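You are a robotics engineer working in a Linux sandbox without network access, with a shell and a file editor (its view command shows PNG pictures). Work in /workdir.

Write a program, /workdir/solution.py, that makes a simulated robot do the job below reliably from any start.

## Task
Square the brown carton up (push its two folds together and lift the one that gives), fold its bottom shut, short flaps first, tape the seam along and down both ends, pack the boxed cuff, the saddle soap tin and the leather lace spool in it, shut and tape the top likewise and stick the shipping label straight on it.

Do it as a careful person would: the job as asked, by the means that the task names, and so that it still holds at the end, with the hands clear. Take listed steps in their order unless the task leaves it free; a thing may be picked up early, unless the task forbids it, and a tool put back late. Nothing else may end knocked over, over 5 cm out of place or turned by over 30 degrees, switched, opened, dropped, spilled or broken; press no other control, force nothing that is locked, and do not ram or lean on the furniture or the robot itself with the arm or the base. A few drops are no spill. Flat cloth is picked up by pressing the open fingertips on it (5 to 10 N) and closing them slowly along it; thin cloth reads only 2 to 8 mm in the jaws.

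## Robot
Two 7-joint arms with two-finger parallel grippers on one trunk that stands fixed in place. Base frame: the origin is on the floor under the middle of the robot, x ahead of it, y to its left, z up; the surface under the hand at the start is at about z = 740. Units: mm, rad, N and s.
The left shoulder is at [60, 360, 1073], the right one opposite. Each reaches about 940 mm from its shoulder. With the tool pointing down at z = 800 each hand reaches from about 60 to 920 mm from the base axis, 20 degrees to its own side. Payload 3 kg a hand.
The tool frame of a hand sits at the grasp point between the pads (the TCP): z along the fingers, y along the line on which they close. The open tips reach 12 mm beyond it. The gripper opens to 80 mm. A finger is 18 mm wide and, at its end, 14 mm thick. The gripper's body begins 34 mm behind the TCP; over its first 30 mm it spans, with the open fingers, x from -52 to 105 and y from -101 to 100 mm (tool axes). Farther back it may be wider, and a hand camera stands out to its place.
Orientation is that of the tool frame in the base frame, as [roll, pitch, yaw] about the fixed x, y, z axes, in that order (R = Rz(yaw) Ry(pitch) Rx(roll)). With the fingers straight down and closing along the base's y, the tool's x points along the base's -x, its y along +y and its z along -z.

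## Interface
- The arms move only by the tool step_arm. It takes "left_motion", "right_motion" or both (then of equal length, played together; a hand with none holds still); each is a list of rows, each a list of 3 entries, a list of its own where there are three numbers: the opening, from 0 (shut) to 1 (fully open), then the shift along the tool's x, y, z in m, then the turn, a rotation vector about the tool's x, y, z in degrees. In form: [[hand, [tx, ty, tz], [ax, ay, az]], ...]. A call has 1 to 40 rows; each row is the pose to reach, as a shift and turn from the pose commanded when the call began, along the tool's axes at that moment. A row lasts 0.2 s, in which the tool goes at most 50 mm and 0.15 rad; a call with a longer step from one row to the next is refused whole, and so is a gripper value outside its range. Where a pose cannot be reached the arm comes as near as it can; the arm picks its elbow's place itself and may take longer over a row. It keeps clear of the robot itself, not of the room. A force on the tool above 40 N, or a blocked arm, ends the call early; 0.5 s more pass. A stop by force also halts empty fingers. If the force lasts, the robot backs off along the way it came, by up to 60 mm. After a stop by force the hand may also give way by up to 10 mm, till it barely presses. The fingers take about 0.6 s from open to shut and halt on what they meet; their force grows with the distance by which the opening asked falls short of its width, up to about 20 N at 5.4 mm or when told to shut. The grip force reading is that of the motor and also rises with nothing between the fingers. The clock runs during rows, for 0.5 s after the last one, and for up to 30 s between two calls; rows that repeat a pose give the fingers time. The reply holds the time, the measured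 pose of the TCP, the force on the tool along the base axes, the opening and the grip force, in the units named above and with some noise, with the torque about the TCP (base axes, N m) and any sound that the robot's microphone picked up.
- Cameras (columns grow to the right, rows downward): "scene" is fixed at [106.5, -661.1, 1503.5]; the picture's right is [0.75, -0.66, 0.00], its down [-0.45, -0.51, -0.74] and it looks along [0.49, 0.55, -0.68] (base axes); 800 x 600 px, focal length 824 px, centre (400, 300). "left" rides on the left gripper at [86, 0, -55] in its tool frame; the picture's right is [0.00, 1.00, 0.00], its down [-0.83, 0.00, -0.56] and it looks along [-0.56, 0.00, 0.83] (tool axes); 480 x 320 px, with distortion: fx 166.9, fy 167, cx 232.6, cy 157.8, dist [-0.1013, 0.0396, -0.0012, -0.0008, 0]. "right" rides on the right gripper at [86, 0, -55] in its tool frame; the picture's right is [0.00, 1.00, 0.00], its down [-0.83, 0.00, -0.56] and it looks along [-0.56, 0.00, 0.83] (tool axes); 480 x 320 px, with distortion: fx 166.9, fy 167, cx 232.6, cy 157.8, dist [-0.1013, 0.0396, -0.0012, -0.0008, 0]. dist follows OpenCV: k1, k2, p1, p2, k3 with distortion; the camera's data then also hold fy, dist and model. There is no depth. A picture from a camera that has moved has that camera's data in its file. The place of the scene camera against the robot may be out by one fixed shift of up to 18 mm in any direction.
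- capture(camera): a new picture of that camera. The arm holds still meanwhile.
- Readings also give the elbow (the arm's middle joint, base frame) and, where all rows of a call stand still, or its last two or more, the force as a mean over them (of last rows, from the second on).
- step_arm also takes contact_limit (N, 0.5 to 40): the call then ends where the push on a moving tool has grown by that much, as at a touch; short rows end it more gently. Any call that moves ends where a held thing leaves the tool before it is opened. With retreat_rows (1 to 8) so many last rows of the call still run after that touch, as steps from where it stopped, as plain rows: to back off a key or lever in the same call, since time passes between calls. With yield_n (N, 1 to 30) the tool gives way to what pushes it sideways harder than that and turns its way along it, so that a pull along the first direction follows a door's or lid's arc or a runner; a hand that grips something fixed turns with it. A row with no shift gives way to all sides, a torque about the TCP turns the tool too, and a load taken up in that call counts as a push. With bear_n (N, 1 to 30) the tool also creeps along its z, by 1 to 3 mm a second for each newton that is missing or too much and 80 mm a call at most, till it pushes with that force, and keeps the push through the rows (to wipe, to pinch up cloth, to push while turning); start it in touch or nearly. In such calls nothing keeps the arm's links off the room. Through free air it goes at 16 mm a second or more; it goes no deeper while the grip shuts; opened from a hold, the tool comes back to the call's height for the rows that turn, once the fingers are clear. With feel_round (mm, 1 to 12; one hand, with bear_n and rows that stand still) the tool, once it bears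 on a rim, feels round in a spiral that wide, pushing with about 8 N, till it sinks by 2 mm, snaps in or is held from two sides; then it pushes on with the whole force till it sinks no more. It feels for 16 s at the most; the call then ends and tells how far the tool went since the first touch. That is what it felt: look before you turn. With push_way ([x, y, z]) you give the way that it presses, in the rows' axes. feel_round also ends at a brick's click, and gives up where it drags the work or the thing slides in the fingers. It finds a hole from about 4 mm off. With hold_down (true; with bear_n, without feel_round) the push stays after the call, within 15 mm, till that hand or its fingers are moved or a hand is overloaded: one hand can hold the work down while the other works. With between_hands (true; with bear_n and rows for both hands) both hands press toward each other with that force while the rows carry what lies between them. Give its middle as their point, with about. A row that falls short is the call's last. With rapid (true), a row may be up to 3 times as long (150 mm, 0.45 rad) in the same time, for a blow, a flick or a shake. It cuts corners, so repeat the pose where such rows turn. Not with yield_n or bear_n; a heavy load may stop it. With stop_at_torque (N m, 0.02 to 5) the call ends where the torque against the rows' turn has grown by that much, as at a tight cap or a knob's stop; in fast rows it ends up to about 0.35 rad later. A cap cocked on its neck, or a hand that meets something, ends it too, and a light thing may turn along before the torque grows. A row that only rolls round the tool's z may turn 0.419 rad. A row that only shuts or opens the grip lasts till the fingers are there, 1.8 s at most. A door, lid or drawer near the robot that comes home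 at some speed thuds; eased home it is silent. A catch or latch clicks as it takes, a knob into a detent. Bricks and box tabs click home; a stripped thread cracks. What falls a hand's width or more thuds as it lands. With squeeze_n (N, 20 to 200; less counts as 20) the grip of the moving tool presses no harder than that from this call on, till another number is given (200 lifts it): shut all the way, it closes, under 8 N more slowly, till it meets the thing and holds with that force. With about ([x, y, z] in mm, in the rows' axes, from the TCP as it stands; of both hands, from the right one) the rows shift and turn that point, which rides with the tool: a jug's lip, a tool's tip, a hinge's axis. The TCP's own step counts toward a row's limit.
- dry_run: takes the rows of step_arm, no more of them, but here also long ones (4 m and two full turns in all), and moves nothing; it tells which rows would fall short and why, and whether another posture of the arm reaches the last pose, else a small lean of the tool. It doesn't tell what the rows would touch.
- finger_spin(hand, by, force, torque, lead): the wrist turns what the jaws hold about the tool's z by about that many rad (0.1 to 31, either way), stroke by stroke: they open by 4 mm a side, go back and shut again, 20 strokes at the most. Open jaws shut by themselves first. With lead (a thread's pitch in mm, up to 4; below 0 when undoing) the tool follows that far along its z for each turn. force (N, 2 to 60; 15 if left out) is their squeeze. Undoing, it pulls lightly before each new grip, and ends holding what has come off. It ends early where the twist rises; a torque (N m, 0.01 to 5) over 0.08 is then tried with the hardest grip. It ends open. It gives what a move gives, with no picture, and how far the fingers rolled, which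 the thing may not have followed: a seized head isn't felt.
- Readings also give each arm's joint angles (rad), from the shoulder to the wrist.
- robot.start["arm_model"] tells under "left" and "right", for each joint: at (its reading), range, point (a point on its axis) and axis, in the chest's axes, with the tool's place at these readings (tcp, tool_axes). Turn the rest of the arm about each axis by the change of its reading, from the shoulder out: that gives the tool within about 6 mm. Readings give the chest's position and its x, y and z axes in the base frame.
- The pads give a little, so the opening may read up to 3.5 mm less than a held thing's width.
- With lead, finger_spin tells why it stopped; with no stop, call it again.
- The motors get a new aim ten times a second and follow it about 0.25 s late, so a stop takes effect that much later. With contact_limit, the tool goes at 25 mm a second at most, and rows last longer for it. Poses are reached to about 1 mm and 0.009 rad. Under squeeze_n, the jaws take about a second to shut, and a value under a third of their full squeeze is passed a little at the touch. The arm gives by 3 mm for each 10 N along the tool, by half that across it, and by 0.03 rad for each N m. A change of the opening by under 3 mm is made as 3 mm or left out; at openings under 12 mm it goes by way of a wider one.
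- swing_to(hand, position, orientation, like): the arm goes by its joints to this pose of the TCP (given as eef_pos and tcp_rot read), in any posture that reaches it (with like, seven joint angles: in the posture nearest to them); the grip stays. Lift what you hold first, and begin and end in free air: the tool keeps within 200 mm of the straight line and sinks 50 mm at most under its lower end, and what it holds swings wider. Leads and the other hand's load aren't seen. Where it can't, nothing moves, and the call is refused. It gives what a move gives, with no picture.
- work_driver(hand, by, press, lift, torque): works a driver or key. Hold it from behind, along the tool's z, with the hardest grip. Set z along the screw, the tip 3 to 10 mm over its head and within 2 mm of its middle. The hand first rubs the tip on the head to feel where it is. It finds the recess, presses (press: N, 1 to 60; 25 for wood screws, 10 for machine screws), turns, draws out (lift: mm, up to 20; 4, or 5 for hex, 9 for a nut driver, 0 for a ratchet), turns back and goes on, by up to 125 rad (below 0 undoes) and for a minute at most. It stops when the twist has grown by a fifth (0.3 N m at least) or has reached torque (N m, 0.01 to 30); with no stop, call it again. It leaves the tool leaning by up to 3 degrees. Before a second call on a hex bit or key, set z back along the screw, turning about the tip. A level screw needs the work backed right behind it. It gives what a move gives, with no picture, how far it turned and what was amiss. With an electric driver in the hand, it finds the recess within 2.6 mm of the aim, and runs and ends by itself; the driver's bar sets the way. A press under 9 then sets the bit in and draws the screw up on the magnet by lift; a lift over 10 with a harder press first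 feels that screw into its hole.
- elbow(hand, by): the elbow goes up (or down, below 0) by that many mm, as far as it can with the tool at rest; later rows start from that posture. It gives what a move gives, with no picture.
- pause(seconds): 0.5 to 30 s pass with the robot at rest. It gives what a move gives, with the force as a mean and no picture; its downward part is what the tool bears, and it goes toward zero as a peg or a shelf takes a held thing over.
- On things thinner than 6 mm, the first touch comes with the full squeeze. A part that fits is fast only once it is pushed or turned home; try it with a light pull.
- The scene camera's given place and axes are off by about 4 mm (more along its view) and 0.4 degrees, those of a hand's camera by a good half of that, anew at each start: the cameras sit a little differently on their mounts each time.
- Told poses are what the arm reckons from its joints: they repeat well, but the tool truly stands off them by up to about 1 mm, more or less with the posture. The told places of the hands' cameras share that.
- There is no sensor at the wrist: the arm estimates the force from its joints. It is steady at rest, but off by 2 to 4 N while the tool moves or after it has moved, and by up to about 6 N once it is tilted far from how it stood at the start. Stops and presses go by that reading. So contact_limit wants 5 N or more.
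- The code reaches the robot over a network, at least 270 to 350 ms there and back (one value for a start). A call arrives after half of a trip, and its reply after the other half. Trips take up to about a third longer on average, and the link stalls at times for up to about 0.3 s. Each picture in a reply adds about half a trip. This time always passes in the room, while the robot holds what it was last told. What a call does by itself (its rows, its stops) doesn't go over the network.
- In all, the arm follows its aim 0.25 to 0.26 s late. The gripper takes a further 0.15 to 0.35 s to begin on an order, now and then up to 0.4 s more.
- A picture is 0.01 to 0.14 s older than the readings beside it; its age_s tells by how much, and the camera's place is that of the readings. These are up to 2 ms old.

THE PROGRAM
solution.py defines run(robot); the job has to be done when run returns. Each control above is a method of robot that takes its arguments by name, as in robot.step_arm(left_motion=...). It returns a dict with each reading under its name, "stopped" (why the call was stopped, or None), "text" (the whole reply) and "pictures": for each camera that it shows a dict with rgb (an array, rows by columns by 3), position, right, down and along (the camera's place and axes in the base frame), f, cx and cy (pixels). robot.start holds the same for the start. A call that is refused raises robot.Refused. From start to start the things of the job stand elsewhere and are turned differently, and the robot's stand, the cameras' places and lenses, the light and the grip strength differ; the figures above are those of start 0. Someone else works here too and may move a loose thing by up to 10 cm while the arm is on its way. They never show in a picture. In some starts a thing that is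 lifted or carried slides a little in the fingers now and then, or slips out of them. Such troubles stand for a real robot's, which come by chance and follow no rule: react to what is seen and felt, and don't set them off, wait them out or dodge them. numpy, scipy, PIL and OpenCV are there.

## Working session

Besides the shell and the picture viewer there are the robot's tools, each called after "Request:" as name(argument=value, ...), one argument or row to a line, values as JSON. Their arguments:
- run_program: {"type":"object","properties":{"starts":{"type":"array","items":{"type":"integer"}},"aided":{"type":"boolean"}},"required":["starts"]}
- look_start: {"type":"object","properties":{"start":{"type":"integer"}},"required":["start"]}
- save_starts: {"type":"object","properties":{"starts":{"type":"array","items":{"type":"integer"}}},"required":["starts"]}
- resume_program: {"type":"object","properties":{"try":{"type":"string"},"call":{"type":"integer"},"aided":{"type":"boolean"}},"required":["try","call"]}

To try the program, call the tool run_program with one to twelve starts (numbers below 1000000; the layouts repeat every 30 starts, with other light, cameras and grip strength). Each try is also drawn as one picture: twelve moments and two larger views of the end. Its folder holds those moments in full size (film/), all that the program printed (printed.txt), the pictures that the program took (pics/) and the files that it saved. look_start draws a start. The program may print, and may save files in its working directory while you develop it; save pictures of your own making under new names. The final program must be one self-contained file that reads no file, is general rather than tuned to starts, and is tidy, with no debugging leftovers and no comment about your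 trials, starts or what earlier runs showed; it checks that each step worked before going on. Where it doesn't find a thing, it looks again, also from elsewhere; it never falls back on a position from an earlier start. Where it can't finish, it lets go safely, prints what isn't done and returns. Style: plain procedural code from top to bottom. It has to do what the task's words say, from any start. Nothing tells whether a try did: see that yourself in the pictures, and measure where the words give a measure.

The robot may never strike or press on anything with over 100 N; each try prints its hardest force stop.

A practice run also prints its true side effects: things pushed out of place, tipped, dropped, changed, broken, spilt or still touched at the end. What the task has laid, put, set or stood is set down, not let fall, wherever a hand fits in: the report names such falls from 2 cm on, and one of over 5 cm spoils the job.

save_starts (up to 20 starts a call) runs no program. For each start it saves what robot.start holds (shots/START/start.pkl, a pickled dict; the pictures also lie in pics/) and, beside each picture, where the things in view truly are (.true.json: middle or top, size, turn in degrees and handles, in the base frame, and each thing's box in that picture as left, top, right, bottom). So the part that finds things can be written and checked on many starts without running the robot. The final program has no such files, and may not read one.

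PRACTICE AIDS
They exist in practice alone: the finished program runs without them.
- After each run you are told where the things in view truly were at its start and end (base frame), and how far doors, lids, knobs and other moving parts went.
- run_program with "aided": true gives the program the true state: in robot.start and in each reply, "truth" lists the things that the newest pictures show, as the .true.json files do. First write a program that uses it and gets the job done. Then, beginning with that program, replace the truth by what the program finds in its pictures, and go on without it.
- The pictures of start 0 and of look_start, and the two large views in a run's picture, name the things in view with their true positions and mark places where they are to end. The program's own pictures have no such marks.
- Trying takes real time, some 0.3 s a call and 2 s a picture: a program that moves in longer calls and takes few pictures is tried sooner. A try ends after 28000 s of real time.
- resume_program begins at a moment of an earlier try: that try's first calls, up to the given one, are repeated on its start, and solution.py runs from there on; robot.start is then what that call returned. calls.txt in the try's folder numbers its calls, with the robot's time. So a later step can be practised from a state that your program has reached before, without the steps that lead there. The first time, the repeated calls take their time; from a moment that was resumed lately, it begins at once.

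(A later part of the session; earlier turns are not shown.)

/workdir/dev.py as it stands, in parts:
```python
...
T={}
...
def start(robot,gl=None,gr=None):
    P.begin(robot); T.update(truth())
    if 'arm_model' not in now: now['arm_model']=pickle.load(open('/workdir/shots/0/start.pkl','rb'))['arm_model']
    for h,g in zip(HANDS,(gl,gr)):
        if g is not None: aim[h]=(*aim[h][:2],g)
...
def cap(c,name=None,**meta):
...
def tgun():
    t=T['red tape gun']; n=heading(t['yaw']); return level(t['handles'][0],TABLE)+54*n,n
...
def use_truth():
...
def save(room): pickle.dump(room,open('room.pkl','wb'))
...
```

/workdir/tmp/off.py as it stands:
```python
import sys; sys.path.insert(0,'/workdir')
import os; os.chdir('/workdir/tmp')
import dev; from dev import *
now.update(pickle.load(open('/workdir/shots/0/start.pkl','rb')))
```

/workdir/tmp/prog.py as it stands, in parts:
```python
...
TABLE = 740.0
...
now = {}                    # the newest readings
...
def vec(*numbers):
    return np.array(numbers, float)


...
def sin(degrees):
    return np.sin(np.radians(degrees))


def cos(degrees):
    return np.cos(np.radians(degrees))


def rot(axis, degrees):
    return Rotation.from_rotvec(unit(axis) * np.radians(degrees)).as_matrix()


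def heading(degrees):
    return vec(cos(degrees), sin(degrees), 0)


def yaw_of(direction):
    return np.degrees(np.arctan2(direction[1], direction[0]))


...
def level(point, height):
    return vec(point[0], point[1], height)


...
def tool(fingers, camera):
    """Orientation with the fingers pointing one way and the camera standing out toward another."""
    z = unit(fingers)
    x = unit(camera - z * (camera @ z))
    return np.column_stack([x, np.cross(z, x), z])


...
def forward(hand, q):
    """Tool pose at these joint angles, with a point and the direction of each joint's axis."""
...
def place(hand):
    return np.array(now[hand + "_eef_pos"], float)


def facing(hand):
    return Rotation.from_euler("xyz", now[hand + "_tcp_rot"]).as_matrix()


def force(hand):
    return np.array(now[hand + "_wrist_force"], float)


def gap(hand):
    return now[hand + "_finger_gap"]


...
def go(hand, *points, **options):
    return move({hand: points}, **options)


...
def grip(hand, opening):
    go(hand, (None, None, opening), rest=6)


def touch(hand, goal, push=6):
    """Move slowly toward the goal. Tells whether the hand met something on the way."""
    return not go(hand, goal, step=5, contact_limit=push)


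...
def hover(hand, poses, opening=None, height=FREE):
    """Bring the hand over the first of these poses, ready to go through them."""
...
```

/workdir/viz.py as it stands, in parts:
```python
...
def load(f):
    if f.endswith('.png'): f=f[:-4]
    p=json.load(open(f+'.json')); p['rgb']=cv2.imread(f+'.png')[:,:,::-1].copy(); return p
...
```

View /workdir/start0/pics/000_scene.png

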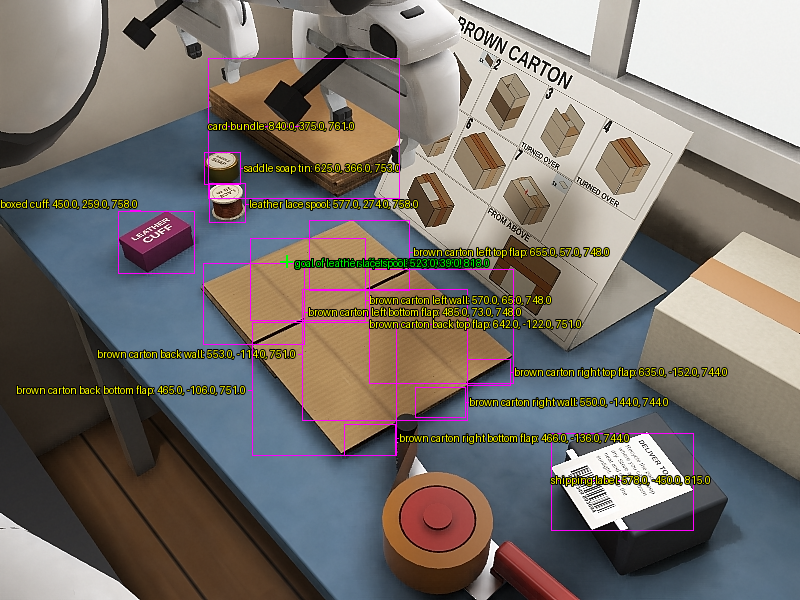

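```bash
cd /workdir; ls runs/065_start5/ runs/066_start12 | head -80; cat mont.py; cat viz.py; python3 - <<'E'
import pickle
s=pickle.load(open('shots/0/start.pkl','rb'))
import numpy as np
np.set_printoptions(precision=2,suppress=True)
for k,v in s['arm_model']['right'].items(): print(k,np.array(v))
E
```

```text
runs/065_start5/:
calls.txt
film
film.png
log.txt
pics
printed.txt
prog.py
room.pkl
solution.py
v00_surveyR.json
v00_surveyR.png
v01_surveyL.json
v01_surveyL.png
v02_surveyM.json
v02_surveyM.png
v03_surveyS.json
v03_surveyS.png
v04_surveyF.json
v04_surveyF.png
v05_tin.json
v05_tin.png
v06_tin.json
v06_tin.png
v07_cuff.json
v07_cuff.png
v08_cuff.json
v08_cuff.png
v09_spool.json
v09_spool.png
v10_spool.json
v10_spool.png
v11_flat.json
v11_flat.png
v12_flat.json
v12_flat.png
v13_flat.json
v13_flat.png
v14_flat.json
v14_flat.png
v15_lying.json
v15_lying.png
v16_lying_high.json
v16_lying_high.png
v17_lying.json
v17_lying.png
v18_lying_high.json
v18_lying_high.png
v19_short_flaps_in.json
v19_short_flaps_in.png
v20_short_flaps_in_high.json
v20_short_flaps_in_high.png
v21_short_flaps_in.json
v21_short_flaps_in.png
v22_short_flaps_in_high.json
v22_short_flaps_in_high.png
v23_half_shut.json
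v23_half_shut.png
v24_half_shut_high.json
v24_half_shut_high.png
v25_gun.json
v25_gun.png
v26_gun_held.json
v26_gun_held.png
v27_shut.json
v27_shut.png
v28_shut_high.json
v28_shut_high.png
v29_bottom_up.json
v29_bottom_up.png
v30_bottom_up_high.json
v30_bottom_up_high.png
v31_bottom_up.json
v31_bottom_up.png
v32_bottom_up_high.json
v32_bottom_up_high.png
v33_bottom_up.json
v33_bottom_up.png
v34_bottom_up_high.json
v34_bottom_up_high.png
import sys,cv2,numpy as np,glob,os
if os.path.exists("/workdir/tmp/a.png"): os.remove("/workdir/tmp/a.png")
# mont.py cols scale files...
cols=int(sys.argv[1]); sc=float(sys.argv[2]); fs=sys.argv[3:]
ims=[]
for f in fs:
    crop=None
    if ':' in f: f,c=f.split(':'); crop=[int(x) for x in c.split(',')]
    im=cv2.imread(f)
    if crop: im=im[crop[1]:crop[3],crop[0]:crop[2]]
    if ims: s=min(W/im.shape[1],H/im.shape[0])
    else: s=sc; W=int(im.shape[1]*s); H=int(im.shape[0]*s)
    im=cv2.resize(im,(min(W,int(im.shape[1]*s)),min(H,int(im.shape[0]*s))),interpolation=cv2.INTER_CUBIC if s>1 else cv2.INTER_AREA)
    t=np.zeros((H,W,3),np.uint8); t[:im.shape[0],:im.shape[1]]=im
    cv2.putText(t,f.split('/')[-1][:-4],(4,14),0,.5,(0,255,0),1); ims.append(t)
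while len(ims)%cols: ims.append(np.zeros_like(ims[0]))
cv2.imwrite('/workdir/tmp/a.png',np.vstack([np.hstack(ims[i:i+cols]) for i in range(0,len(ims),cols)]))
import numpy as np,cv2,json
def load(f):
    if f.endswith('.png'): f=f[:-4]
    p=json.load(open(f+'.json')); p['rgb']=cv2.imread(f+'.png')[:,:,::-1].copy(); return p
def project(pic,P):
    d=np.asarray(P,float)-np.array(pic['position'])
    z=d@np.array(pic['along']); zz=np.where(z>1,z,1); x=d@np.array(pic['right'])/zz; y=d@np.array(pic['down'])/zz
    r2=x*x+y*y; bad=(z<=1)|(r2>4.5)
    if pic.get('dist') is not None:
        k1,k2,p1,p2,k3=pic['dist']; k=1+r2*(k1+r2*(k2+r2*k3))
        x,y=x*k+2*p1*x*y+p2*(r2+2*x*x),y*k+p1*(r2+2*y*y)+2*p2*x*y
    uv=np.stack([pic['cx']+pic['f']*x,pic['cy']+pic.get('fy',pic['f'])*y],-1)
    uv[bad]=-1000
    return uv
def ray(pic,u,v):
    K=np.array([[pic['f'],0,pic['cx']],[0,pic.get('fy',pic['f']),pic['cy']],[0,0,1]])
    x,y=cv2.undistortPointsIter(np.array([[[u,v]]],float),K,np.array(pic.get('dist',[0]*5),float),None,None,(3,50,1e-9))[0,0]
    d=x*np.array(pic['right'])+y*np.array(pic['down'])+np.array(pic['along']); return d/np.linalg.norm(d)
def hit(pic,u,v,z):
    d=ray(pic,u,v); p=np.array(pic['position']); return p+d*(z-p[2])/d[2]
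def plane(pic,o,a,b,ra,rb,s,step=10):
    A,B=np.meshgrid(np.arange(ra[0],ra[1],1/s),np.arange(rb[0],rb[1],1/s))
    P=np.array(o,float)+A[...,None]*np.array(a,float)+B[...,None]*np.array(b,float)
    uv=project(pic,P).astype(np.float32)
    im=cv2.remap(pic['rgb'],uv[...,0],uv[...,1],cv2.INTER_CUBIC)[:,:,::-1].copy()
    if step:
        for t in np.arange(np.ceil(ra[0]/step)*step,ra[1],step):
            for w in np.arange(np.ceil(rb[0]/step)*step,rb[1],step): cv2.circle(im,(int((t-ra[0])*s),int((w-rb[0])*s)),1,(0,255,255),-1)
            cv2.putText(im,str(int(t)),(int((t-ra[0])*s)-8,10),0,.35,(0,255,0),1)
        for w in np.arange(np.ceil(rb[0]/step)*step,rb[1],step): cv2.putText(im,str(int(w)),(0,int((w-rb[0])*s)+3),0,.35,(0,255,0),1)
    return im
at [ 0.37 -0.03  0.09  2.1   0.    1.07  0.46]
range [[-2.86  2.86]
 [-1.73  1.73]
 [-2.86  2.86]
 [ 0.1   3.04]
 [-2.86  2.86]
 [-0.58  3.12]
 [-3.65  2.08]]
point [[  60.  -360.     0. ]
 [  60.  -360.     0. ]
 [  51.3 -363.3  315.9]
 [ 125.1 -326.6  318.3]
 [ 462.2 -159.5  205.5]
 [ 462.2 -159.5  205.5]
 [ 541.1 -120.4   98.5]]
axis [[ 0.    0.    1.  ]
 [-0.36  0.93  0.  ]
 [-0.03 -0.01  1.  ]
 [-0.45  0.9  -0.  ]
 [ 0.79  0.39 -0.48]
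 [-0.44  0.9   0.  ]
 [ 0.    0.   -1.  ]]
slides [False False False False False False False]
tcp [ 541.1 -120.3   -1.5]
tool_axes [[-1.  0. -0.]
 [ 0.  1.  0.]
 [ 0.  0. -1.]]
```

```bash
cd /workdir; ls runs/065_start*/v*gun*.png runs/065_start*/v00*png; python3 mont.py 2 1.6 runs/065_start5/v25_gun.png runs/065_start5/v26_gun_held.png runs/065_start12/v00_surveyR.png runs/065_start1/v00_surveyR.png start0/pics/000_scene.png:330,380,660,600 runs/065_start12/v03_surveyS.png
```

```text
runs/065_start1/v00_surveyR.png
runs/065_start1/v22_gun.png
runs/065_start1/v23_gun.png
runs/065_start1/v24_gun.png
runs/065_start1/v25_gun.png
runs/065_start1/v26_gun.png
runs/065_start12/v00_surveyR.png
runs/065_start12/v22_gun.png
runs/065_start12/v23_gun.png
runs/065_start12/v24_gun.png
runs/065_start12/v25_gun.png
runs/065_start12/v26_gun.png
runs/065_start21/v00_surveyR.png
runs/065_start21/v29_gun.png
runs/065_start21/v30_gun_held.png
runs/065_start21/v54_gun.png
runs/065_start21/v55_gun_held.png
runs/065_start5/v00_surveyR.png
runs/065_start5/v25_gun.png
runs/065_start5/v26_gun_held.png
runs/065_start5/v50_gun.png
runs/065_start5/v51_gun_held.png
```

View /workdir/tmp/a.png

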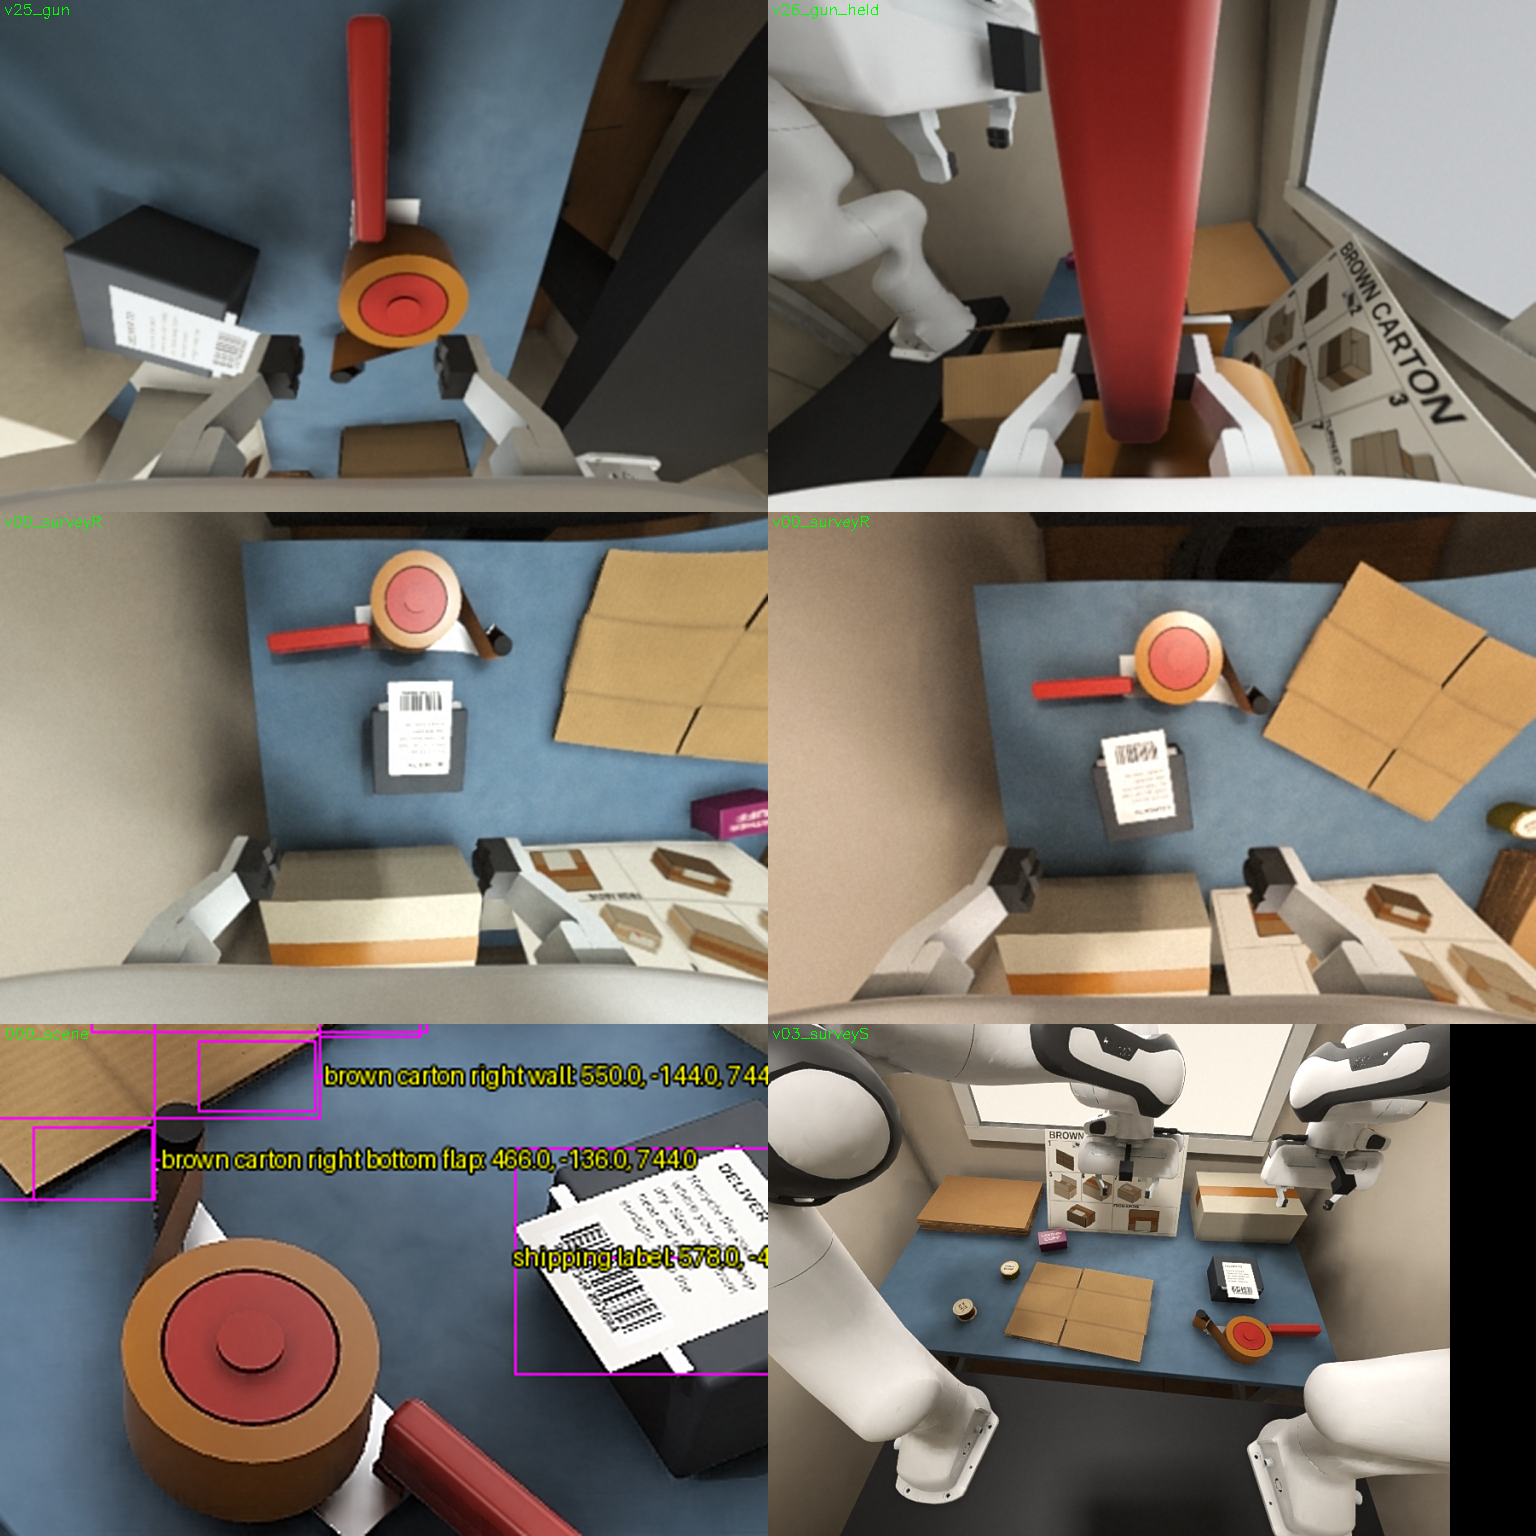

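```bash
cd /workdir; cat > tmp/t1.py <<'E'
from off import *
np.set_printoptions(precision=2,suppress=True,linewidth=200)
low,high=np.array(now['arm_model']['right']['range']).T
def fam(p,R,seed,q5s):
    q=seed.copy()
    for q5 in q5s:
        def res(q):
            p0,R0=forward('right',q)[:2]
            return np.r_[(p0-p)/5,40*cv2.Rodrigues(R0@R.T)[0].ravel(),20*(q[4]-q5)]
        f=least_squares(res,q); q=f.x
        pts=forward('right',q)[2]
        print(f'  q5={q5:.1f}',q,'elbow',pts[3].round(),'wrist',pts[4].round(),'cost %.2f'%f.cost, 'OUT' if ((q<low+.1)|(q>high-.1)).any() else '')
for name,g,yaw,roll in (('17',(318,-303),91,6),('12',(336,-364),96,10),('nom',(357,-421),90,8)):
    n=heading(yaw); R=rot(n,-roll)@tool(-Z,-n)
    for h in (0,90):
        p=vec(*g,769+h); print(name,h)
        fam(p,R,vec(0,.2,0,2.8,0,.2,-1.),[0,.6,1.2,1.6,2.0,2.4])
        fam(p,R,vec(0,.2,0,2.8,0,.2,-1.),[-.6,-1.2,-1.6,-2.0,-2.4])
E
cd tmp; python3 t1.py
```

```text
17 0
  q5=0.0 [ 0.34  0.25 -0.1   3.11 -0.   -0.32 -1.34] elbow [ 212. -315. 1359.] wrist [ 212. -325.  966.] cost 0.00 OUT
  q5=0.6 [-0.18  0.3   0.56  3.07  0.6  -0.35 -1.81] elbow [ 226. -345. 1354.] wrist [ 211. -284.  966.] cost 0.00 OUT
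  q5=1.2 [-0.7   0.68  1.09  2.94  1.2  -0.67 -2.49] elbow [ 282. -452. 1294.] wrist [ 242. -234.  969.] cost 0.00 OUT
  q5=1.6 [ 0.54  0.24  0.04  2.87  1.62 -0.04 -2.63] elbow [ 192. -277. 1360.] wrist [ 268. -223.  979.] cost 4.35 
  q5=2.0 [ 1.29  0.35 -0.65  2.84  2.    0.16 -2.91] elbow [ 156. -210. 1347.] wrist [ 275. -218.  973.] cost 0.00 
  q5=2.4 [ 0.58  0.3  -0.09  2.72  2.4  -0.03 -3.5 ] elbow [ 209. -271. 1350.] wrist [ 325. -220.  978.] cost 0.00 
  q5=-0.6 [ 0.79  0.33 -0.7   3.07 -0.6  -0.35 -0.87] elbow [ 211. -282. 1352.] wrist [ 230. -361.  968.] cost 0.00 OUT
  q5=-1.2 [ 1.22  0.72 -1.13  2.94 -1.2  -0.67 -0.2 ] elbow [ 210. -164. 1287.] wrist [ 281. -390.  973.] cost 0.00 OUT
  q5=-1.6 [ 0.14  0.23 -0.24  2.87 -1.62 -0.04 -0.05] elbow [ 212. -358. 1362.] wrist [ 309. -387.  983.] cost 4.34 
  q5=-2.0 [-0.72  0.31  0.57  2.84 -2.    0.16  0.23] elbow [ 212. -434. 1352.] wrist [ 318. -389.  977.] cost 0.00 
  q5=-2.4 [ 0.06  0.29 -0.07  2.72 -2.4  -0.03  0.81] elbow [ 230. -355. 1352.] wrist [ 361. -363.  982.] cost 0.00 
17 90
  q5=0.0 [ 0.18 -0.37  0.06  3.21 -0.    0.2  -1.35] elbow [  21. -362. 1397.] wrist [ 211. -324. 1056.] cost 0.00 OUT
  q5=0.6 [-0.03 -0.38  0.5   3.18  0.6   0.24 -1.72] elbow [  10. -319. 1393.] wrist [ 210. -292. 1056.] cost 0.00 OUT
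  q5=1.2 [-0.48 -0.57  1.15  3.11  1.2   0.49 -2.1 ] elbow [ -31. -228. 1358.] wrist [ 220. -261. 1057.] cost 0.00 OUT
  q5=1.6 [-0.68 -1.27  1.55  3.08  1.6   1.18 -2.23] elbow [-121. -106. 1169.] wrist [ 226. -251. 1058.] cost 0.00 OUT
  q5=2.0 [-0.53 -2.13  1.93  3.12  2.    2.03 -2.06] elbow [-118. -166.  880.] wrist [ 219. -263. 1057.] cost 0.00 OUT
  q5=2.4 [-0.22 -2.45  2.38  3.17  2.4   2.37 -1.81] elbow [ -78. -271.  791.] wrist [ 211. -284. 1056.] cost 0.00 OUT
  q5=-0.6 [ 0.39 -0.37 -0.38  3.18 -0.6   0.24 -0.99] elbow [  31. -405. 1395.] wrist [ 224. -353. 1057.] cost 0.00 OUT
  q5=-1.2 [ 0.89 -0.54 -1.08  3.11 -1.2   0.49 -0.61] elbow [  36. -506. 1364.] wrist [ 248. -376. 1060.] cost 0.00 OUT
  q5=-1.6 [ 1.15 -1.23 -1.52  3.08 -1.6   1.19 -0.48] elbow [  12. -664. 1182.] wrist [ 258. -382. 1061.] cost 0.00 OUT
  q5=-2.0 [ 1.02 -2.1  -1.89  3.12 -2.    2.04 -0.64] elbow [  -9. -621.  890.] wrist [ 245. -375. 1059.] cost 0.00 OUT
  q5=-2.4 [ 0.74 -2.43 -2.32  3.17 -2.4   2.37 -0.9 ] elbow [ -20. -514.  796.] wrist [ 229. -359. 1058.] cost 0.00 OUT
12 0
  q5=0.0 [-0.13  0.3   0.09  3.1  -0.   -0.43 -1.72] elbow [ 232. -374. 1350.] wrist [ 214. -364.  958.] cost 0.00 OUT
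  q5=0.6 [-0.68  0.41  0.76  3.06  0.6  -0.48 -2.23] elbow [ 237. -430. 1338.] wrist [ 227. -321.  961.] cost 0.00 OUT
  q5=1.2 [-1.17  1.04  1.2   2.9   1.16 -0.98 -3.02] elbow [ 242. -596. 1207.] wrist [ 286. -282.  974.] cost 0.71 OUT
  q5=1.6 [ 0.51  0.23 -0.2   2.85  1.66  0.05 -3.02] elbow [ 199. -301. 1363.] wrist [ 307. -283.  986.] cost 11.92 
  q5=2.0 [ 1.65  0.71 -1.12  2.9   2.01  0.6  -3.02] elbow [ 115. -120. 1288.] wrist [ 283. -282.  972.] cost 0.10 
  q5=2.4 [ 0.51  0.29 -0.27  2.74  2.4   0.07 -3.82] elbow [ 216. -298. 1353.] wrist [ 347. -294.  982.] cost 0.00 OUT
  q5=-0.6 [ 0.49  0.39 -0.65  3.06 -0.6  -0.48 -1.21] elbow [ 242. -319. 1341.] wrist [ 223. -407.  959.] cost 0.00 OUT
  q5=-1.2 [ 1.07  0.99 -1.17  2.89 -1.16 -0.97 -0.42] elbow [ 262. -148. 1218.] wrist [ 279. -452.  970.] cost 0.72 OUT
  q5=-1.6 [-0.77  0.26  0.38  2.85 -1.66  0.05 -0.42] elbow [ 192. -446. 1359.] wrist [ 300. -453.  981.] cost 11.90 
  q5=-2.0 [-1.73  0.77  1.11  2.9  -2.01  0.6  -0.42] elbow [  93. -614. 1275.] wrist [ 276. -451.  968.] cost 0.10 
  q5=-2.4 [-0.73  0.32  0.41  2.74 -2.4   0.07  0.37] elbow [ 210. -449. 1349.] wrist [ 340. -446.  979.] cost 0.00 
12 90
  q5=0.0 [ 0.04 -0.32 -0.08  3.21  0.    0.08 -1.71] elbow [  37. -367. 1399.] wrist [ 214. -364. 1048.] cost 0.00 OUT
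  q5=0.6 [-0.05 -0.31  0.24  3.18  0.6   0.11 -2.08] elbow [  40. -339. 1398.] wrist [ 221. -333. 1050.] cost 0.00 OUT
  q5=1.2 [-0.54 -0.38  0.91  3.11  1.2   0.27 -2.48] elbow [  33. -268. 1385.] wrist [ 240. -304. 1054.] cost 0.00 OUT
  q5=1.6 [-0.93 -0.97  1.46  3.07  1.6   0.89 -2.63] elbow [ -27. -106. 1258.] wrist [ 250. -296. 1055.] cost 0.00 OUT
  q5=2.0 [-0.84 -1.95  1.85  3.12  2.    1.83 -2.45] elbow [-71. -94. 935.] wrist [ 238. -306. 1053.] cost 0.00 OUT
  q5=2.4 [-0.56 -2.35  2.28  3.17  2.4   2.22 -2.18] elbow [ -66. -206.  814.] wrist [ 224. -325. 1050.] cost 0.00 OUT
  q5=-0.6 [ 0.13 -0.32 -0.4   3.18 -0.6   0.11 -1.34] elbow [  38. -395. 1397.] wrist [ 219. -397. 1048.] cost 0.00 OUT
  q5=-1.2 [ 0.57 -0.41 -1.02  3.11 -1.2   0.27 -0.94] elbow [  26. -465. 1380.] wrist [ 236. -427. 1051.] cost 0.00 OUT
  q5=-1.6 [ 0.88 -1.01 -1.5   3.07 -1.6   0.89 -0.79] elbow [ -45. -617. 1245.] wrist [ 245. -436. 1052.] cost 0.00 OUT
  q5=-2.0 [ 0.76 -1.99 -1.88  3.12 -2.    1.84 -0.98] elbow [ -88. -609.  922.] wrist [ 234. -424. 1050.] cost 0.00 OUT
  q5=-2.4 [ 0.45 -2.37 -2.34  3.17 -2.4   2.23 -1.25] elbow [ -75. -492.  806.] wrist [ 222. -404. 1048.] cost 0.00 OUT
nom 0
  q5=0.0 [-0.35  0.28  0.12  3.02  0.   -0.29 -1.81] elbow [ 219. -408. 1354.] wrist [ 244. -400.  962.] cost 0.00 OUT
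  q5=0.6 [-0.71  0.34  0.62  2.98  0.6  -0.31 -2.29] elbow [ 219. -433. 1349.] wrist [ 263. -363.  965.] cost 0.00 OUT
  q5=1.2 [-1.09  0.61  1.04  2.86  1.2  -0.53 -2.93] elbow [ 223. -516. 1309.] wrist [ 310. -335.  971.] cost 0.00 OUT
  q5=1.6 [-0.23  0.28  0.3   2.78  1.61 -0.08 -3.14] elbow [ 226. -374. 1354.] wrist [ 341. -336.  981.] cost 2.84 
  q5=2.0 [ 0.36  0.31 -0.27  2.73  2.    0.07 -3.46] elbow [ 229. -320. 1349.] wrist [ 355. -337.  978.] cost 0.00 
  q5=2.4 [-0.17  0.34  0.15  2.62  2.4  -0.07 -4.  ] elbow [ 241. -378. 1345.] wrist [ 394. -364.  983.] cost 0.00 OUT
  q5=-0.6 [ 0.06  0.31 -0.43  2.98 -0.6  -0.31 -1.32] elbow [ 231. -384. 1350.] wrist [ 244. -442.  962.] cost 0.00 OUT
  q5=-1.2 [ 0.55  0.56 -0.96  2.86 -1.2  -0.53 -0.69] elbow [ 273. -309. 1316.] wrist [ 273. -489.  966.] cost 0.00 OUT
  q5=-1.6 [-0.46  0.29 -0.07  2.78 -1.62 -0.08 -0.48] elbow [ 210. -440. 1352.] wrist [ 301. -502.  975.] cost 2.83 
  q5=-2.0 [-0.98  0.35  0.42  2.73 -2.    0.07 -0.16] elbow [ 189. -489. 1344.] wrist [ 315. -508.  972.] cost 0.00 
  q5=-2.4 [-0.49  0.35  0.04  2.62 -2.4  -0.07  0.39] elbow [ 225. -443. 1342.] wrist [ 361. -502.  979.] cost 0.00 
nom 90
  q5=0.0 [-0.1  -0.24 -0.13  3.11 -0.    0.14 -1.8 ] elbow [  62. -371. 1399.] wrist [ 243. -401. 1052.] cost 0.00 OUT
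  q5=0.6 [-0.43 -0.24  0.4   3.08  0.6   0.17 -2.19] elbow [  72. -330. 1398.] wrist [ 257. -370. 1054.] cost 0.00 OUT
  q5=1.2 [-1.07 -0.42  1.2   3.    1.2   0.4  -2.59] elbow [  78. -233. 1374.] wrist [ 283. -346. 1058.] cost 0.00 OUT
  q5=1.6 [-1.29 -1.13  1.54  2.97  1.6   1.08 -2.73] elbow [  59.  -63. 1210.] wrist [ 293. -340. 1059.] cost 0.00 OUT
  q5=2.0 [-1.19 -2.09  1.8   3.01  2.    1.98 -2.56] elbow [ 35. -83. 901.] wrist [ 280. -348. 1057.] cost 0.00 OUT
  q5=2.4 [-0.92 -2.5   2.18  3.06  2.4   2.35 -2.29] elbow [  22. -198.  792.] wrist [ 263. -363. 1055.] cost 0.00 OUT
  q5=-0.6 [ 0.21 -0.26 -0.64  3.08 -0.6   0.17 -1.4 ] elbow [  53. -412. 1395.] wrist [ 242. -436. 1052.] cost 0.00 OUT
  q5=-1.2 [ 0.7  -0.47 -1.29  3.   -1.2   0.41 -1.  ] elbow [  17. -500. 1365.] wrist [ 255. -468. 1054.] cost 0.00 OUT
  q5=-1.6 [ 0.85 -1.19 -1.57  2.97 -1.6   1.09 -0.87] elbow [ -72. -635. 1191.] wrist [ 262. -478. 1055.] cost 0.00 OUT
  q5=-2.0 [ 0.72 -2.14 -1.84  3.01 -2.    1.98 -1.04] elbow [ -80. -587.  884.] wrist [ 253. -466. 1054.] cost 0.00 OUT
  q5=-2.4 [ 0.4  -2.54 -2.26  3.06 -2.4   2.35 -1.31] elbow [ -41. -472.  783.] wrist [ 244. -444. 1052.] cost 0.00 OUT
```

```bash
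cd /workdir
cat > solution.py <<'E'
import sys; sys.path.insert(0,'/workdir')
import dev; from dev import *
np.set_printoptions(precision=2,suppress=True,linewidth=200)
def gun():
    cap('right'); g,n=tgun(); print('gun',g[:2].round(),yaw_of(n).round(),T['red tape gun']['tilt']); return g,n
def run(robot):
    start(robot); use_truth(); room=load('065_start12'); save(room)
    g,n=room['gun']
    def at(g,n,z,lean=24,off=0):
        w=np.cross(n,Z); R=tool(-Z*cos(lean)-w*sin(lean),-w)
        return level(g+(75+off)*n-28*w,z)-R@vec(-9,0,12),R
    hover('right',[at(g,n,900),at(g,n,795)],0,TABLE+230); go('right',at(g,n,880),rest=2); g,n=gun()
    for off in (0,30):
        go('right',at(g,n,810,off=off)); touch('right',at(g,n,780,off=off)[0],5); p=place('right')+facing('right')@vec(-9,0,12); print('touch',off,p,force('right'),vec(*now['right_joint angles'])); go('right',at(g,n,820,off=off))
    for name,opening,shift in (('knob',0,vec(50,150,0)),('press',.8,vec(-50,-150,0)),('knob',0,vec(50,150,0))):
        go('right',(*at(g,n,810),.8 if opening else .55),rest=3); touch('right',at(g,n,780)[0],5)
        z=(place('right')+facing('right')@vec(-9,0,12))[2]; print(name,'z',z,force('right'))
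        z-=3 if opening else 0
        go('right',(*at(g,n,z),opening),rest=6); print(gap('right'),force('right')); cap('right',name)
        n2=rot(Z,-10 if shift[0]>0 else 10)@n
        go('right',at(g+shift,n2,z),step=10,rest=1); print(gap('right'),force('right'),'want',(g+shift)[:2],yaw_of(n2),vec(*now['right_joint angles']))
        grip('right',.8); go('right',place('right')+90*Z,rest=2); g,n=gun()
E
```

```text
(no output)
```

Request:
resume_program(
  try="065_start12",
  call=171,
  aided=true,
)

```text
start 12: the program ran to its end; ended at 448 s after 34 calls; force stops 2, the hardest at 40 N; side effects: none; picture: runs/067_start12/film.png
truly, at the start (base frame, mm): brown carton middle [381.0, 202.0, 742.0], turned -97.0 degrees; boxed cuff middle [598.0, 256.0, 758.0], turned -72.0 degrees; brown carton inside top [337.0, 207.0, 818.0], turned -97.0 degrees; saddle soap tin middle [469.0, 357.0, 753.0], turned -92.0 degrees; leather lace spool middle [321.0, 435.0, 758.0], turned 46.0 degrees; shipping label middle [455.0, -283.0, 815.0], turned -88.0 degrees; brown carton back top flap middle [452.0, 43.0, 751.0], turned to 0.0 degrees (shut 90.0, open 0.0); brown carton front top flap middle [469.0, 192.0, 742.0], turned to 0.0 degrees (shut 90.0, open 0.0); brown carton back wall middle [364.0, 53.0, 751.0], turned to 178.0 degrees (shut 90.0, open 0.0); brown carton left top flap middle [469.0, 222.0, 748.0], turned to 0.0 degrees (shut 90.0, open 0.0); carton leaflet middle [760.0, 79.0, 873.0], turned -89.0 degrees; brown carton left wall middle [384.0, 232.0, 748.0], turned to 2.0 degrees (shut 90.0, open 0.0); brown carton back bottom flap middle [276.0, 63.0, 751.0], turned to 0.0 degrees (shut 90.0, open 0.0); brown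 carton front bottom flap middle [293.0, 212.0, 742.0], turned to 0.0 degrees (shut 90.0, open 0.0); brown carton left bottom flap middle [300.0, 241.0, 748.0], turned to 0.0 degrees (shut 90.0, open 0.0); card bundle middle [740.0, 525.0, 761.0], turned -90.0 degrees
truly, at the end (base frame, mm): brown carton middle [458.0, 94.0, 866.0], turned 0.0 degrees; boxed cuff middle [544.0, 655.0, 758.0], turned 0.0 degrees; brown carton inside top [458.0, 170.0, 911.0], turned 0.0 degrees; saddle soap tin middle [425.0, 657.0, 753.0], turned -77.0 degrees; leather lace spool middle [306.0, 659.0, 758.0], turned 47.0 degrees; shipping label middle [455.0, -283.0, 815.0], turned -88.0 degrees; red tape gun middle [373.0, -172.0, 769.0], turned 85.0 degrees; label feeder middle [481.0, -283.0, 777.0], turned -88.0 degrees; brown carton back bottom flap middle [464.0, 219.0, 943.0], turned to 47.6 degrees (shut 90.0, open 0.0); brown carton front top flap middle [458.0, 94.0, 778.0], turned to 0.5 degrees (shut 90.0, open 0.0); brown carton front bottom flap middle [458.0, 120.0, 944.0], turned to 44.4 degrees (shut 90.0, open 0.0); brown carton right bottom flap middle [530.0, 172.0, 912.0], turned to 92.4 degrees (shut 90.0, open 0.0); brown carton left bottom flap middle [392.0, 169.0, 911.0], turned to 93.4 degrees (shut 90.0, open 0.0); brown carton left wall middle [354.0, 171.0, 866.0], turned to 87.4 degrees (shut 90.0, open 0.0); brown carton left top flap middle [354.0, 171.0, 782.0], turned to -0.0 degrees (shut 90.0, open 0.0); brown carton right wall middle [568.0, 171.0, 866.0], turned to 87.4 degrees (shut 90.0, open 0.0)
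truly, parts that move: brown carton back top flap turns from 90 (shut) to 0 (open) degrees: 0 at the start, 0 to 0 on the way, 0 at the end; brown carton front top flap turns from 90 (shut) to 0 (open) degrees: 0 at the start, 0 to 0.5 on the way, 0.5 at the end; brown carton back wall turns from 90 (shut) to 0 (open) degrees: 178 at the start, 92.6 to 178 on the way, 92.6 at the end; brown carton left top flap turns from 90 (shut) to 0 (open) degrees: 0 at the start, 0 to 0 on the way, -0 at the end; brown carton left wall turns from 90 (shut) to 0 (open) degrees: 2 at the start, 2 to 87.4 on the way, 87.4 at the end; brown carton back bottom flap turns from 90 (shut) to 0 (open) degrees: 0 at the start, 0 to 47.6 on the way, 47.6 at the end; brown carton front bottom flap turns from 90 (shut) to 0 (open) degrees: 0 at the start, 0 to 44.4 on the way, 44.4 at the end; brown carton left bottom flap turns from 90 (shut) to 0 (open) degrees: 0 at the start, 0 to 93.4 on the way, 93.4 at the end
gun [ 336. -363.] 96.0 0
touch 0 [ 301.39 -292.3   798.47] [-0.8 -0.9  0.5] [ 0.22 -0.02  0.03  2.91  0.1   0.67  0.05]
touch 30 [ 297.26 -261.22  794.18] [ 0.2 -1.   3. ] [0.28 0.01 0.08 2.9  0.16 0.65 0.11]
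!! [402] ['touch:232'] stopped in row 5 (right hand): the force on the tool passed its limit at 40 N (the readings are from after the []
knob z 794.3697732011096 [-1.7 -0.2  1.8]
27.3 [-2.2  0.7  2.8]
27.0 [-1.7 -2.2  0.3] want [ 386.36 -213.3 ] 86.0 [0.37 0.23 0.19 2.56 0.3  0.72 0.37]
gun [ 387. -215.] 85.0 0
press z 794.3730895477753 [-0.5 -1.4  1.2]
64.0 [-0.8 -2.4  8.9]
63.8 [0.3 6.2 9.6] want [ 336.71 -365.21] 95.0 [0.21 0.   0.05 2.91 0.11 0.64 0.06]
gun [ 337. -362.] 95.0 0
!! [435] ['touch:232'] stopped in row 5 (right hand): the force on the tool passed its limit at 40 N (the readings are from after the []
knob z 794.6831303967251 [-1.8  0.1  3.4]
27.3 [-1.2 -2.3  1. ]
27.4 [-3.  -0.3  1.2] want [ 387.29 -212.21] 85.0 [0.36 0.23 0.2  2.55 0.31 0.72 0.38]
gun [ 387. -212.] 85.0 0
```

```bash
cd /workdir
cat runs/064_start26/solution.py; cat runs/064_start26/printed.txt | head -40; grep -n "capture" runs/065_start5/calls.txt | tail -12; tail -30 runs/065_start5/log.txt | cut -c1-200
```

```text
import sys; sys.path.insert(0,'/workdir')
import dev; from dev import *
def run(robot):
    start(robot,1,.65); use_truth(); room=load('052_start26'); save(room); room['flat']=None
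    c,u=vec(490,71,740),heading(-0.6); room['label']=(vec(610,-365,815),X)
    stick_label(c,u,room)
    _,c,u=P.find_box(('shut',),c,u,MID_ON_BOTTOM); print(label_now())
roll -30
[1086] lifted: L e=[0, 0, -1] F=[-1, -1, -1] R e=[0, 0, -1] F=[-3, 3, 0] 
[1090] shut: L e=[-1, 0, 0] F=[-1, 0, -1] R e=[5, 0, 12] F=[3, 6, 25] 
[1097] peeled: L e=[0, 0, -1] F=[0, 0, -1] R e=[0, 1, 0] F=[-1, 4, 1] 
[[532.0, 34.0, 913.0], -91.0, 75, [857.0, 968.0]]
[1122] laid: L e=[1, -1, 7] F=[-3, -1, 14] R e=[2, -1, 8] F=[-1, 0, 17] 
[[501.0, 34.0, 862.0], -91.0, 0, [844.0, 881.0]]
[1126] open: L e=[1, -1, 7] F=[-3, -1, 14] R e=[2, -1, 8] F=[-1, 2, 1] 
[[496.0, 34.0, 859.0], -91.0, 0, [844.0, 874.0]]
[1129] out: L e=[1, -1, 7] F=[-3, -1, 14] R e=[0, 0, 0] F=[-1, 4, 2] 
[[489.0, 34.0, 845.0], -91.0, 0, [844.0, 845.0]]
[1132] up: L e=[1, -1, 7] F=[-3, 0, 15] R e=[0, -1, 0] F=[-1, 2, 0] 
[[489.0, 34.0, 845.0], -91.0, 0, [845.0, 845.0]]
[1145] press: L e=[0, 0, -1] F=[0, 0, -5] R e=[0, 0, 0] F=[0, 2, 1] 
[1149] press: L e=[0, 0, 0] F=[0, 0, -4] R e=[0, 0, 0] F=[-1, 3, 1] 
[1153] press: L e=[0, 0, 0] F=[0, 0, -4] R e=[0, 0, 0] F=[-1, 0, 1] 
[1157] press: L e=[0, 0, 0] F=[1, 0, -4] R e=[0, 0, 0] F=[0, 2, 1] 
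[1172] box shut: [490.  74.] off [0. 2.] yaw -0 (-1) z=792.0 btf=90 bw=92 ftf=90 ltf=92 lw=88 rbf=96 rtf=93 rw=88 
[[489.0, 36.0, 845.0], -91.0, 0, [845.0, 845.0]]
410:410 917.5 s capture
423:423 949.8 s capture
425:425 951.9 s capture
429:429 958.7 s capture
437:437 979.5 s capture
465:465 1062.2 s capture
467:467 1064.2 s capture
471:471 1070.8 s capture
478:478 1092.6 s capture
486:486 1111.0 s capture
512:512 1159.2 s capture
514:514 1161.3 s capture
[683] box spread: [490. 120.] off [-0.  0.] yaw -1 (-1) z=792.0 btf=-38 bw=92 fbf=90 ftf=-38 lbf=91 ltf=0 lw=88 rtf=0 rw=88 
[714] in: L e=[-1, 0, -1] F=[-1, 0, 0] R e=[0, 0, 0] F=[2, 1, -2] 
[715] down 0.5: L e=[0, 0, 0] F=[-2, -1, -2] R e=[0, 0, 0] F=[2, 0, -1] 
[752] in: L e=[2, -1, 0] F=[-2, 0, -2] R e=[0, 1, 0] F=[-1, 2, -1] 
[753] down 0.1: L e=[0, 0, 0] F=[-2, 0, 0] R e=[0, 0, 0] F=[-1, 2, -1] 
[788] in: L e=[0, 0, 0] F=[2, 1, 3] R e=[0, 0, 0] F=[2, 0, 0] 
[789] down -0.5: L e=[0, 0, 0] F=[2, 0, 4] R e=[0, 0, 0] F=[2, 0, 0] 
[803] box packed: [491. 121.] off [1. 1.] yaw -1 (-1) z=792.0 btf=-38 bw=92 fbf=90 ftf=-38 lbf=91 ltf=-1 lw=88 rtf=-1 rw=88 
[('boxed cuff', [490.0, 110.0, 762.0], 0), ('saddle soap tin', [491.0, 79.0, 793.0], 0), ('leather lace spool', [490.0, 137.0, 798.0], 0)]
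[834] box packed: [490. 120.] off [ 0. -0.] yaw -90 (-90) z=792.0 bbf=90 btf=-38 bw=92 ftf=-38 ltf=-1 lw=88 rbf=90 rtf=-1 rw=88 
[886] box short flaps in: [490. 120.] off [-1.  0.] yaw -89 (-90) z=792.0 bbf=90 btf=-38 bw=92 ftf=-38 lbf=90 ltf=90 lw=88 rbf=90 rtf=92 
[917] box short flaps in: [492. 121.] off [2. 1.] yaw 0 (-0) z=792.0 bbf=90 btf=-38 bw=92 fbf=90 ftf=-38 lbf=90 ltf=90 lw=88 rtf=92 
[952] box half shut: [492. 121.] off [0. 0.] yaw 1 (0) z=792.0 bbf=90 btf=45 bw=92 fbf=90 ftf=44 lbf=90 ltf=90 lw=88 rtf=92 
[990] held: L e=[0, 0, 4] F=[0, 1, 10] R e=[0, 0, 0] F=[0, 0, -5] 
[996] far wall: L e=[0, 0, 4] F=[-1, -1, 10] R e=[3, -2, 2] F=[7, 0, -4] rip
[998] up: L e=[0, 0, 4] F=[-2, -1, 11] R e=[3, -2, 1] F=[7, 3, -5] rip
[1003] on top: L e=[0, 0, 4] F=[-1, -1, 10] R e=[0, 0, 1] F=[2, 2, 1] rip, rip
[1016] seam: L e=[0, 0, 0] F=[-3, -1, -2] R e=[1, 1, 1] F=[-2, 0, 4] rip, rip, rip, rip
[1027] near wall: L e=[2, 0, 6] F=[-1, -1, 12] R e=[-3, 1, -1] F=[-9, 1, 0] rip, rip, rip
[1031] cut: L e=[2, 0, 6] F=[-2, -1, 13] R e=[1, 1, -1] F=[1, 1, -4] snap
[1064] box shut: [492. 124.] off [1. 3.] yaw 1 (1) z=792.0 btf=90 bw=92 ftf=90 lbf=90 ltf=90 lw=88 rtf=92 rw=88 
[1086] label pinched roll 15: L e=[0, -1, 0] F=[1, -1, 1] R e=[0, 0, 0] F=[3, 0, -2] 
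[[562.0, 95.0, 949.0], -80.0, 23, [927.0, 971.0]]
[1117] laid: L e=[1, 0, 6] F=[-8, -1, 15] R e=[-1, 1, 0] F=[0, 3, 0] 
[1134] press: L e=[-1, 1, 0] F=[-2, 0, -2] R e=[0, 0, 0] F=[2, 2, 0] 
[1138] press: L e=[-1, 1, 0] F=[-3, 0, -2] R e=[0, 0, 0] F=[1, 1, 1] 
[1141] press: L e=[-1, 1, 0] F=[-3, 0, -2] R e=[0, 0, 0] F=[4, 1, 0] 
[1145] press: L e=[-1, 1, 0] F=[-3, 0, -2] R e=[0, 0, 0] F=[0, 2, 0] 
[1161] box labelled: [493. 125.] off [0. 1.] yaw 1 (1) z=792.0 btf=90 bw=92 fbf=90 ftf=90 lbf=90 ltf=90 lw=88 rtf=92 rw=88 
[[411.0, -409.0, 1074.0], -164.0, 25, [1051.0, 1098.0]]
```

```bash
cd /workdir; sed -n '/--- the label/,$p' runs/064_start26/prog.py | head -50; sed -n '464,482p' runs/065_start5/calls.txt | tr '\n' ';'; echo; grep -n "capture" runs/065_start21/calls.txt | tail -8 | tr '\n' ';'; ls runs/064_start26/*.png runs/065_start5/v5*png
```

```text
# ---------------------------------------------------------------- the label

LABEL_LONG, LABEL_TOP, TAB = 114.0, TABLE + 75, 28.5


def tab_pose(fold, along, roll):
    """The right hand holding the label's end tab, which is bent steeply up from the fold."""
    slope = along * cos(70) - Z * sin(70)
    return fold - 22 * slope, tool(slope, np.cross(along, Z)) @ rot(Y, roll)


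def peel_label(room):
    """Lift the overhanging end of the label with one finger, pinch it and peel the label off the feeder."""
    middle, along = room["label"] = find_label(room)
    fold = level(middle - (LABEL_LONG / 2 - TAB) * along, LABEL_TOP)

    def ease(roll):
        p, R = tab_pose(fold, along, roll)
        cost, q = posture("right", [(p, R), (p - 30 * along + 130 * Z, R)])
        return cost + max(0, 0.4 - abs(q[5])) + abs(roll) / 300

    roll = min((-30, -15, 0, 15, 30), key=ease)
    p, R = tab_pose(fold, along, roll)
    print("roll", roll)
    front = p - 30 * along - 10.5 * Z
    hover("right", [(front, R), (p, R)], 0.5, TABLE + 230)
    go("right", front + 40 * Z, front, step=20)
    go("right", p - 3 * along - 10.5 * Z, p, step=4, rest=1)
    trace("lifted")
    cap("right", "lifted")
    grip("right", 0)
    trace("shut")
    cap("right", "shut")
    go("right", p + vec(0, 0, 8), p - 8 * along + 28 * Z, p - 25 * along + 70 * Z, p - 30 * along + 130 * Z, step=5)
    trace("peeled")
    cap("right", "peeled")
    return roll


def stick_label(centre, along, room):
    """Lay the label along the right half of the carton's top, far end first, and press it down."""
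    roll = peel_label(room)
    left = np.cross(Z, along)
    top = level(centre, MID_ON_BOTTOM + 52)
    middle = top - 35 * left
    far_end = middle + LABEL_LONG / 2 * along

    def laying(angle, lift=0):
        return tab_pose(far_end + (LABEL_LONG - TAB - 1) * (Z * sin(angle) - along * cos(angle)) + lift * Z, along, roll)

464 1061.8 s step_arm;465 1062.2 s capture;466 1063.9 s step_arm;467 1064.2 s capture;468 1067.5 s swing_to;469 1069.3 s step_arm;470 1070.5 s step_arm;471 1070.8 s capture;472 1072.5 s step_arm;473 1075.1 s swing_to;474 1076.7 s step_arm;475 1079.1 s step_arm;476 1085.5 s step_arm;477 1092.3 s step_arm;478 1092.6 s capture;479 1096.9 s swing_to;480 1098.7 s step_arm;481 1100.5 s step_arm;482 1102.7 s step_arm;
462:462 1017.7 s capture;489:489 1101.0 s capture;491:491 1103.1 s capture;495:495 1109.7 s capture;502:502 1133.5 s capture;510:510 1152.1 s capture;536:536 1200.5 s capture;538:538 1202.5 s capture;runs/064_start26/film.png
runs/064_start26/v00_label.png
runs/064_start26/v01_lifted.png
runs/064_start26/v02_shut.png
runs/064_start26/v03_peeled.png
runs/064_start26/v04_over.png
runs/064_start26/v05_laid.png
runs/064_start26/v06_open.png
runs/064_start26/v07_out.png
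runs/064_start26/v08_up.png
runs/064_start26/v09_shut.png
runs/065_start5/v50_gun.png
runs/065_start5/v51_gun_held.png
runs/065_start5/v52_shut.png
runs/065_start5/v53_shut_high.png
runs/065_start5/v54_label.png
runs/065_start5/v55_peeled.png
runs/065_start5/v56_over.png
runs/065_start5/v57_labelled.png
runs/065_start5/v58_labelled_high.png
```

```bash
cd /workdir; python3 mont.py 3 1.05 runs/064_start26/v00_label.png runs/064_start26/v01_lifted.png runs/064_start26/v02_shut.png runs/064_start26/v03_peeled.png runs/065_start5/v54_label.png runs/065_start5/v55_peeled.png
```

```text
(no output)
```

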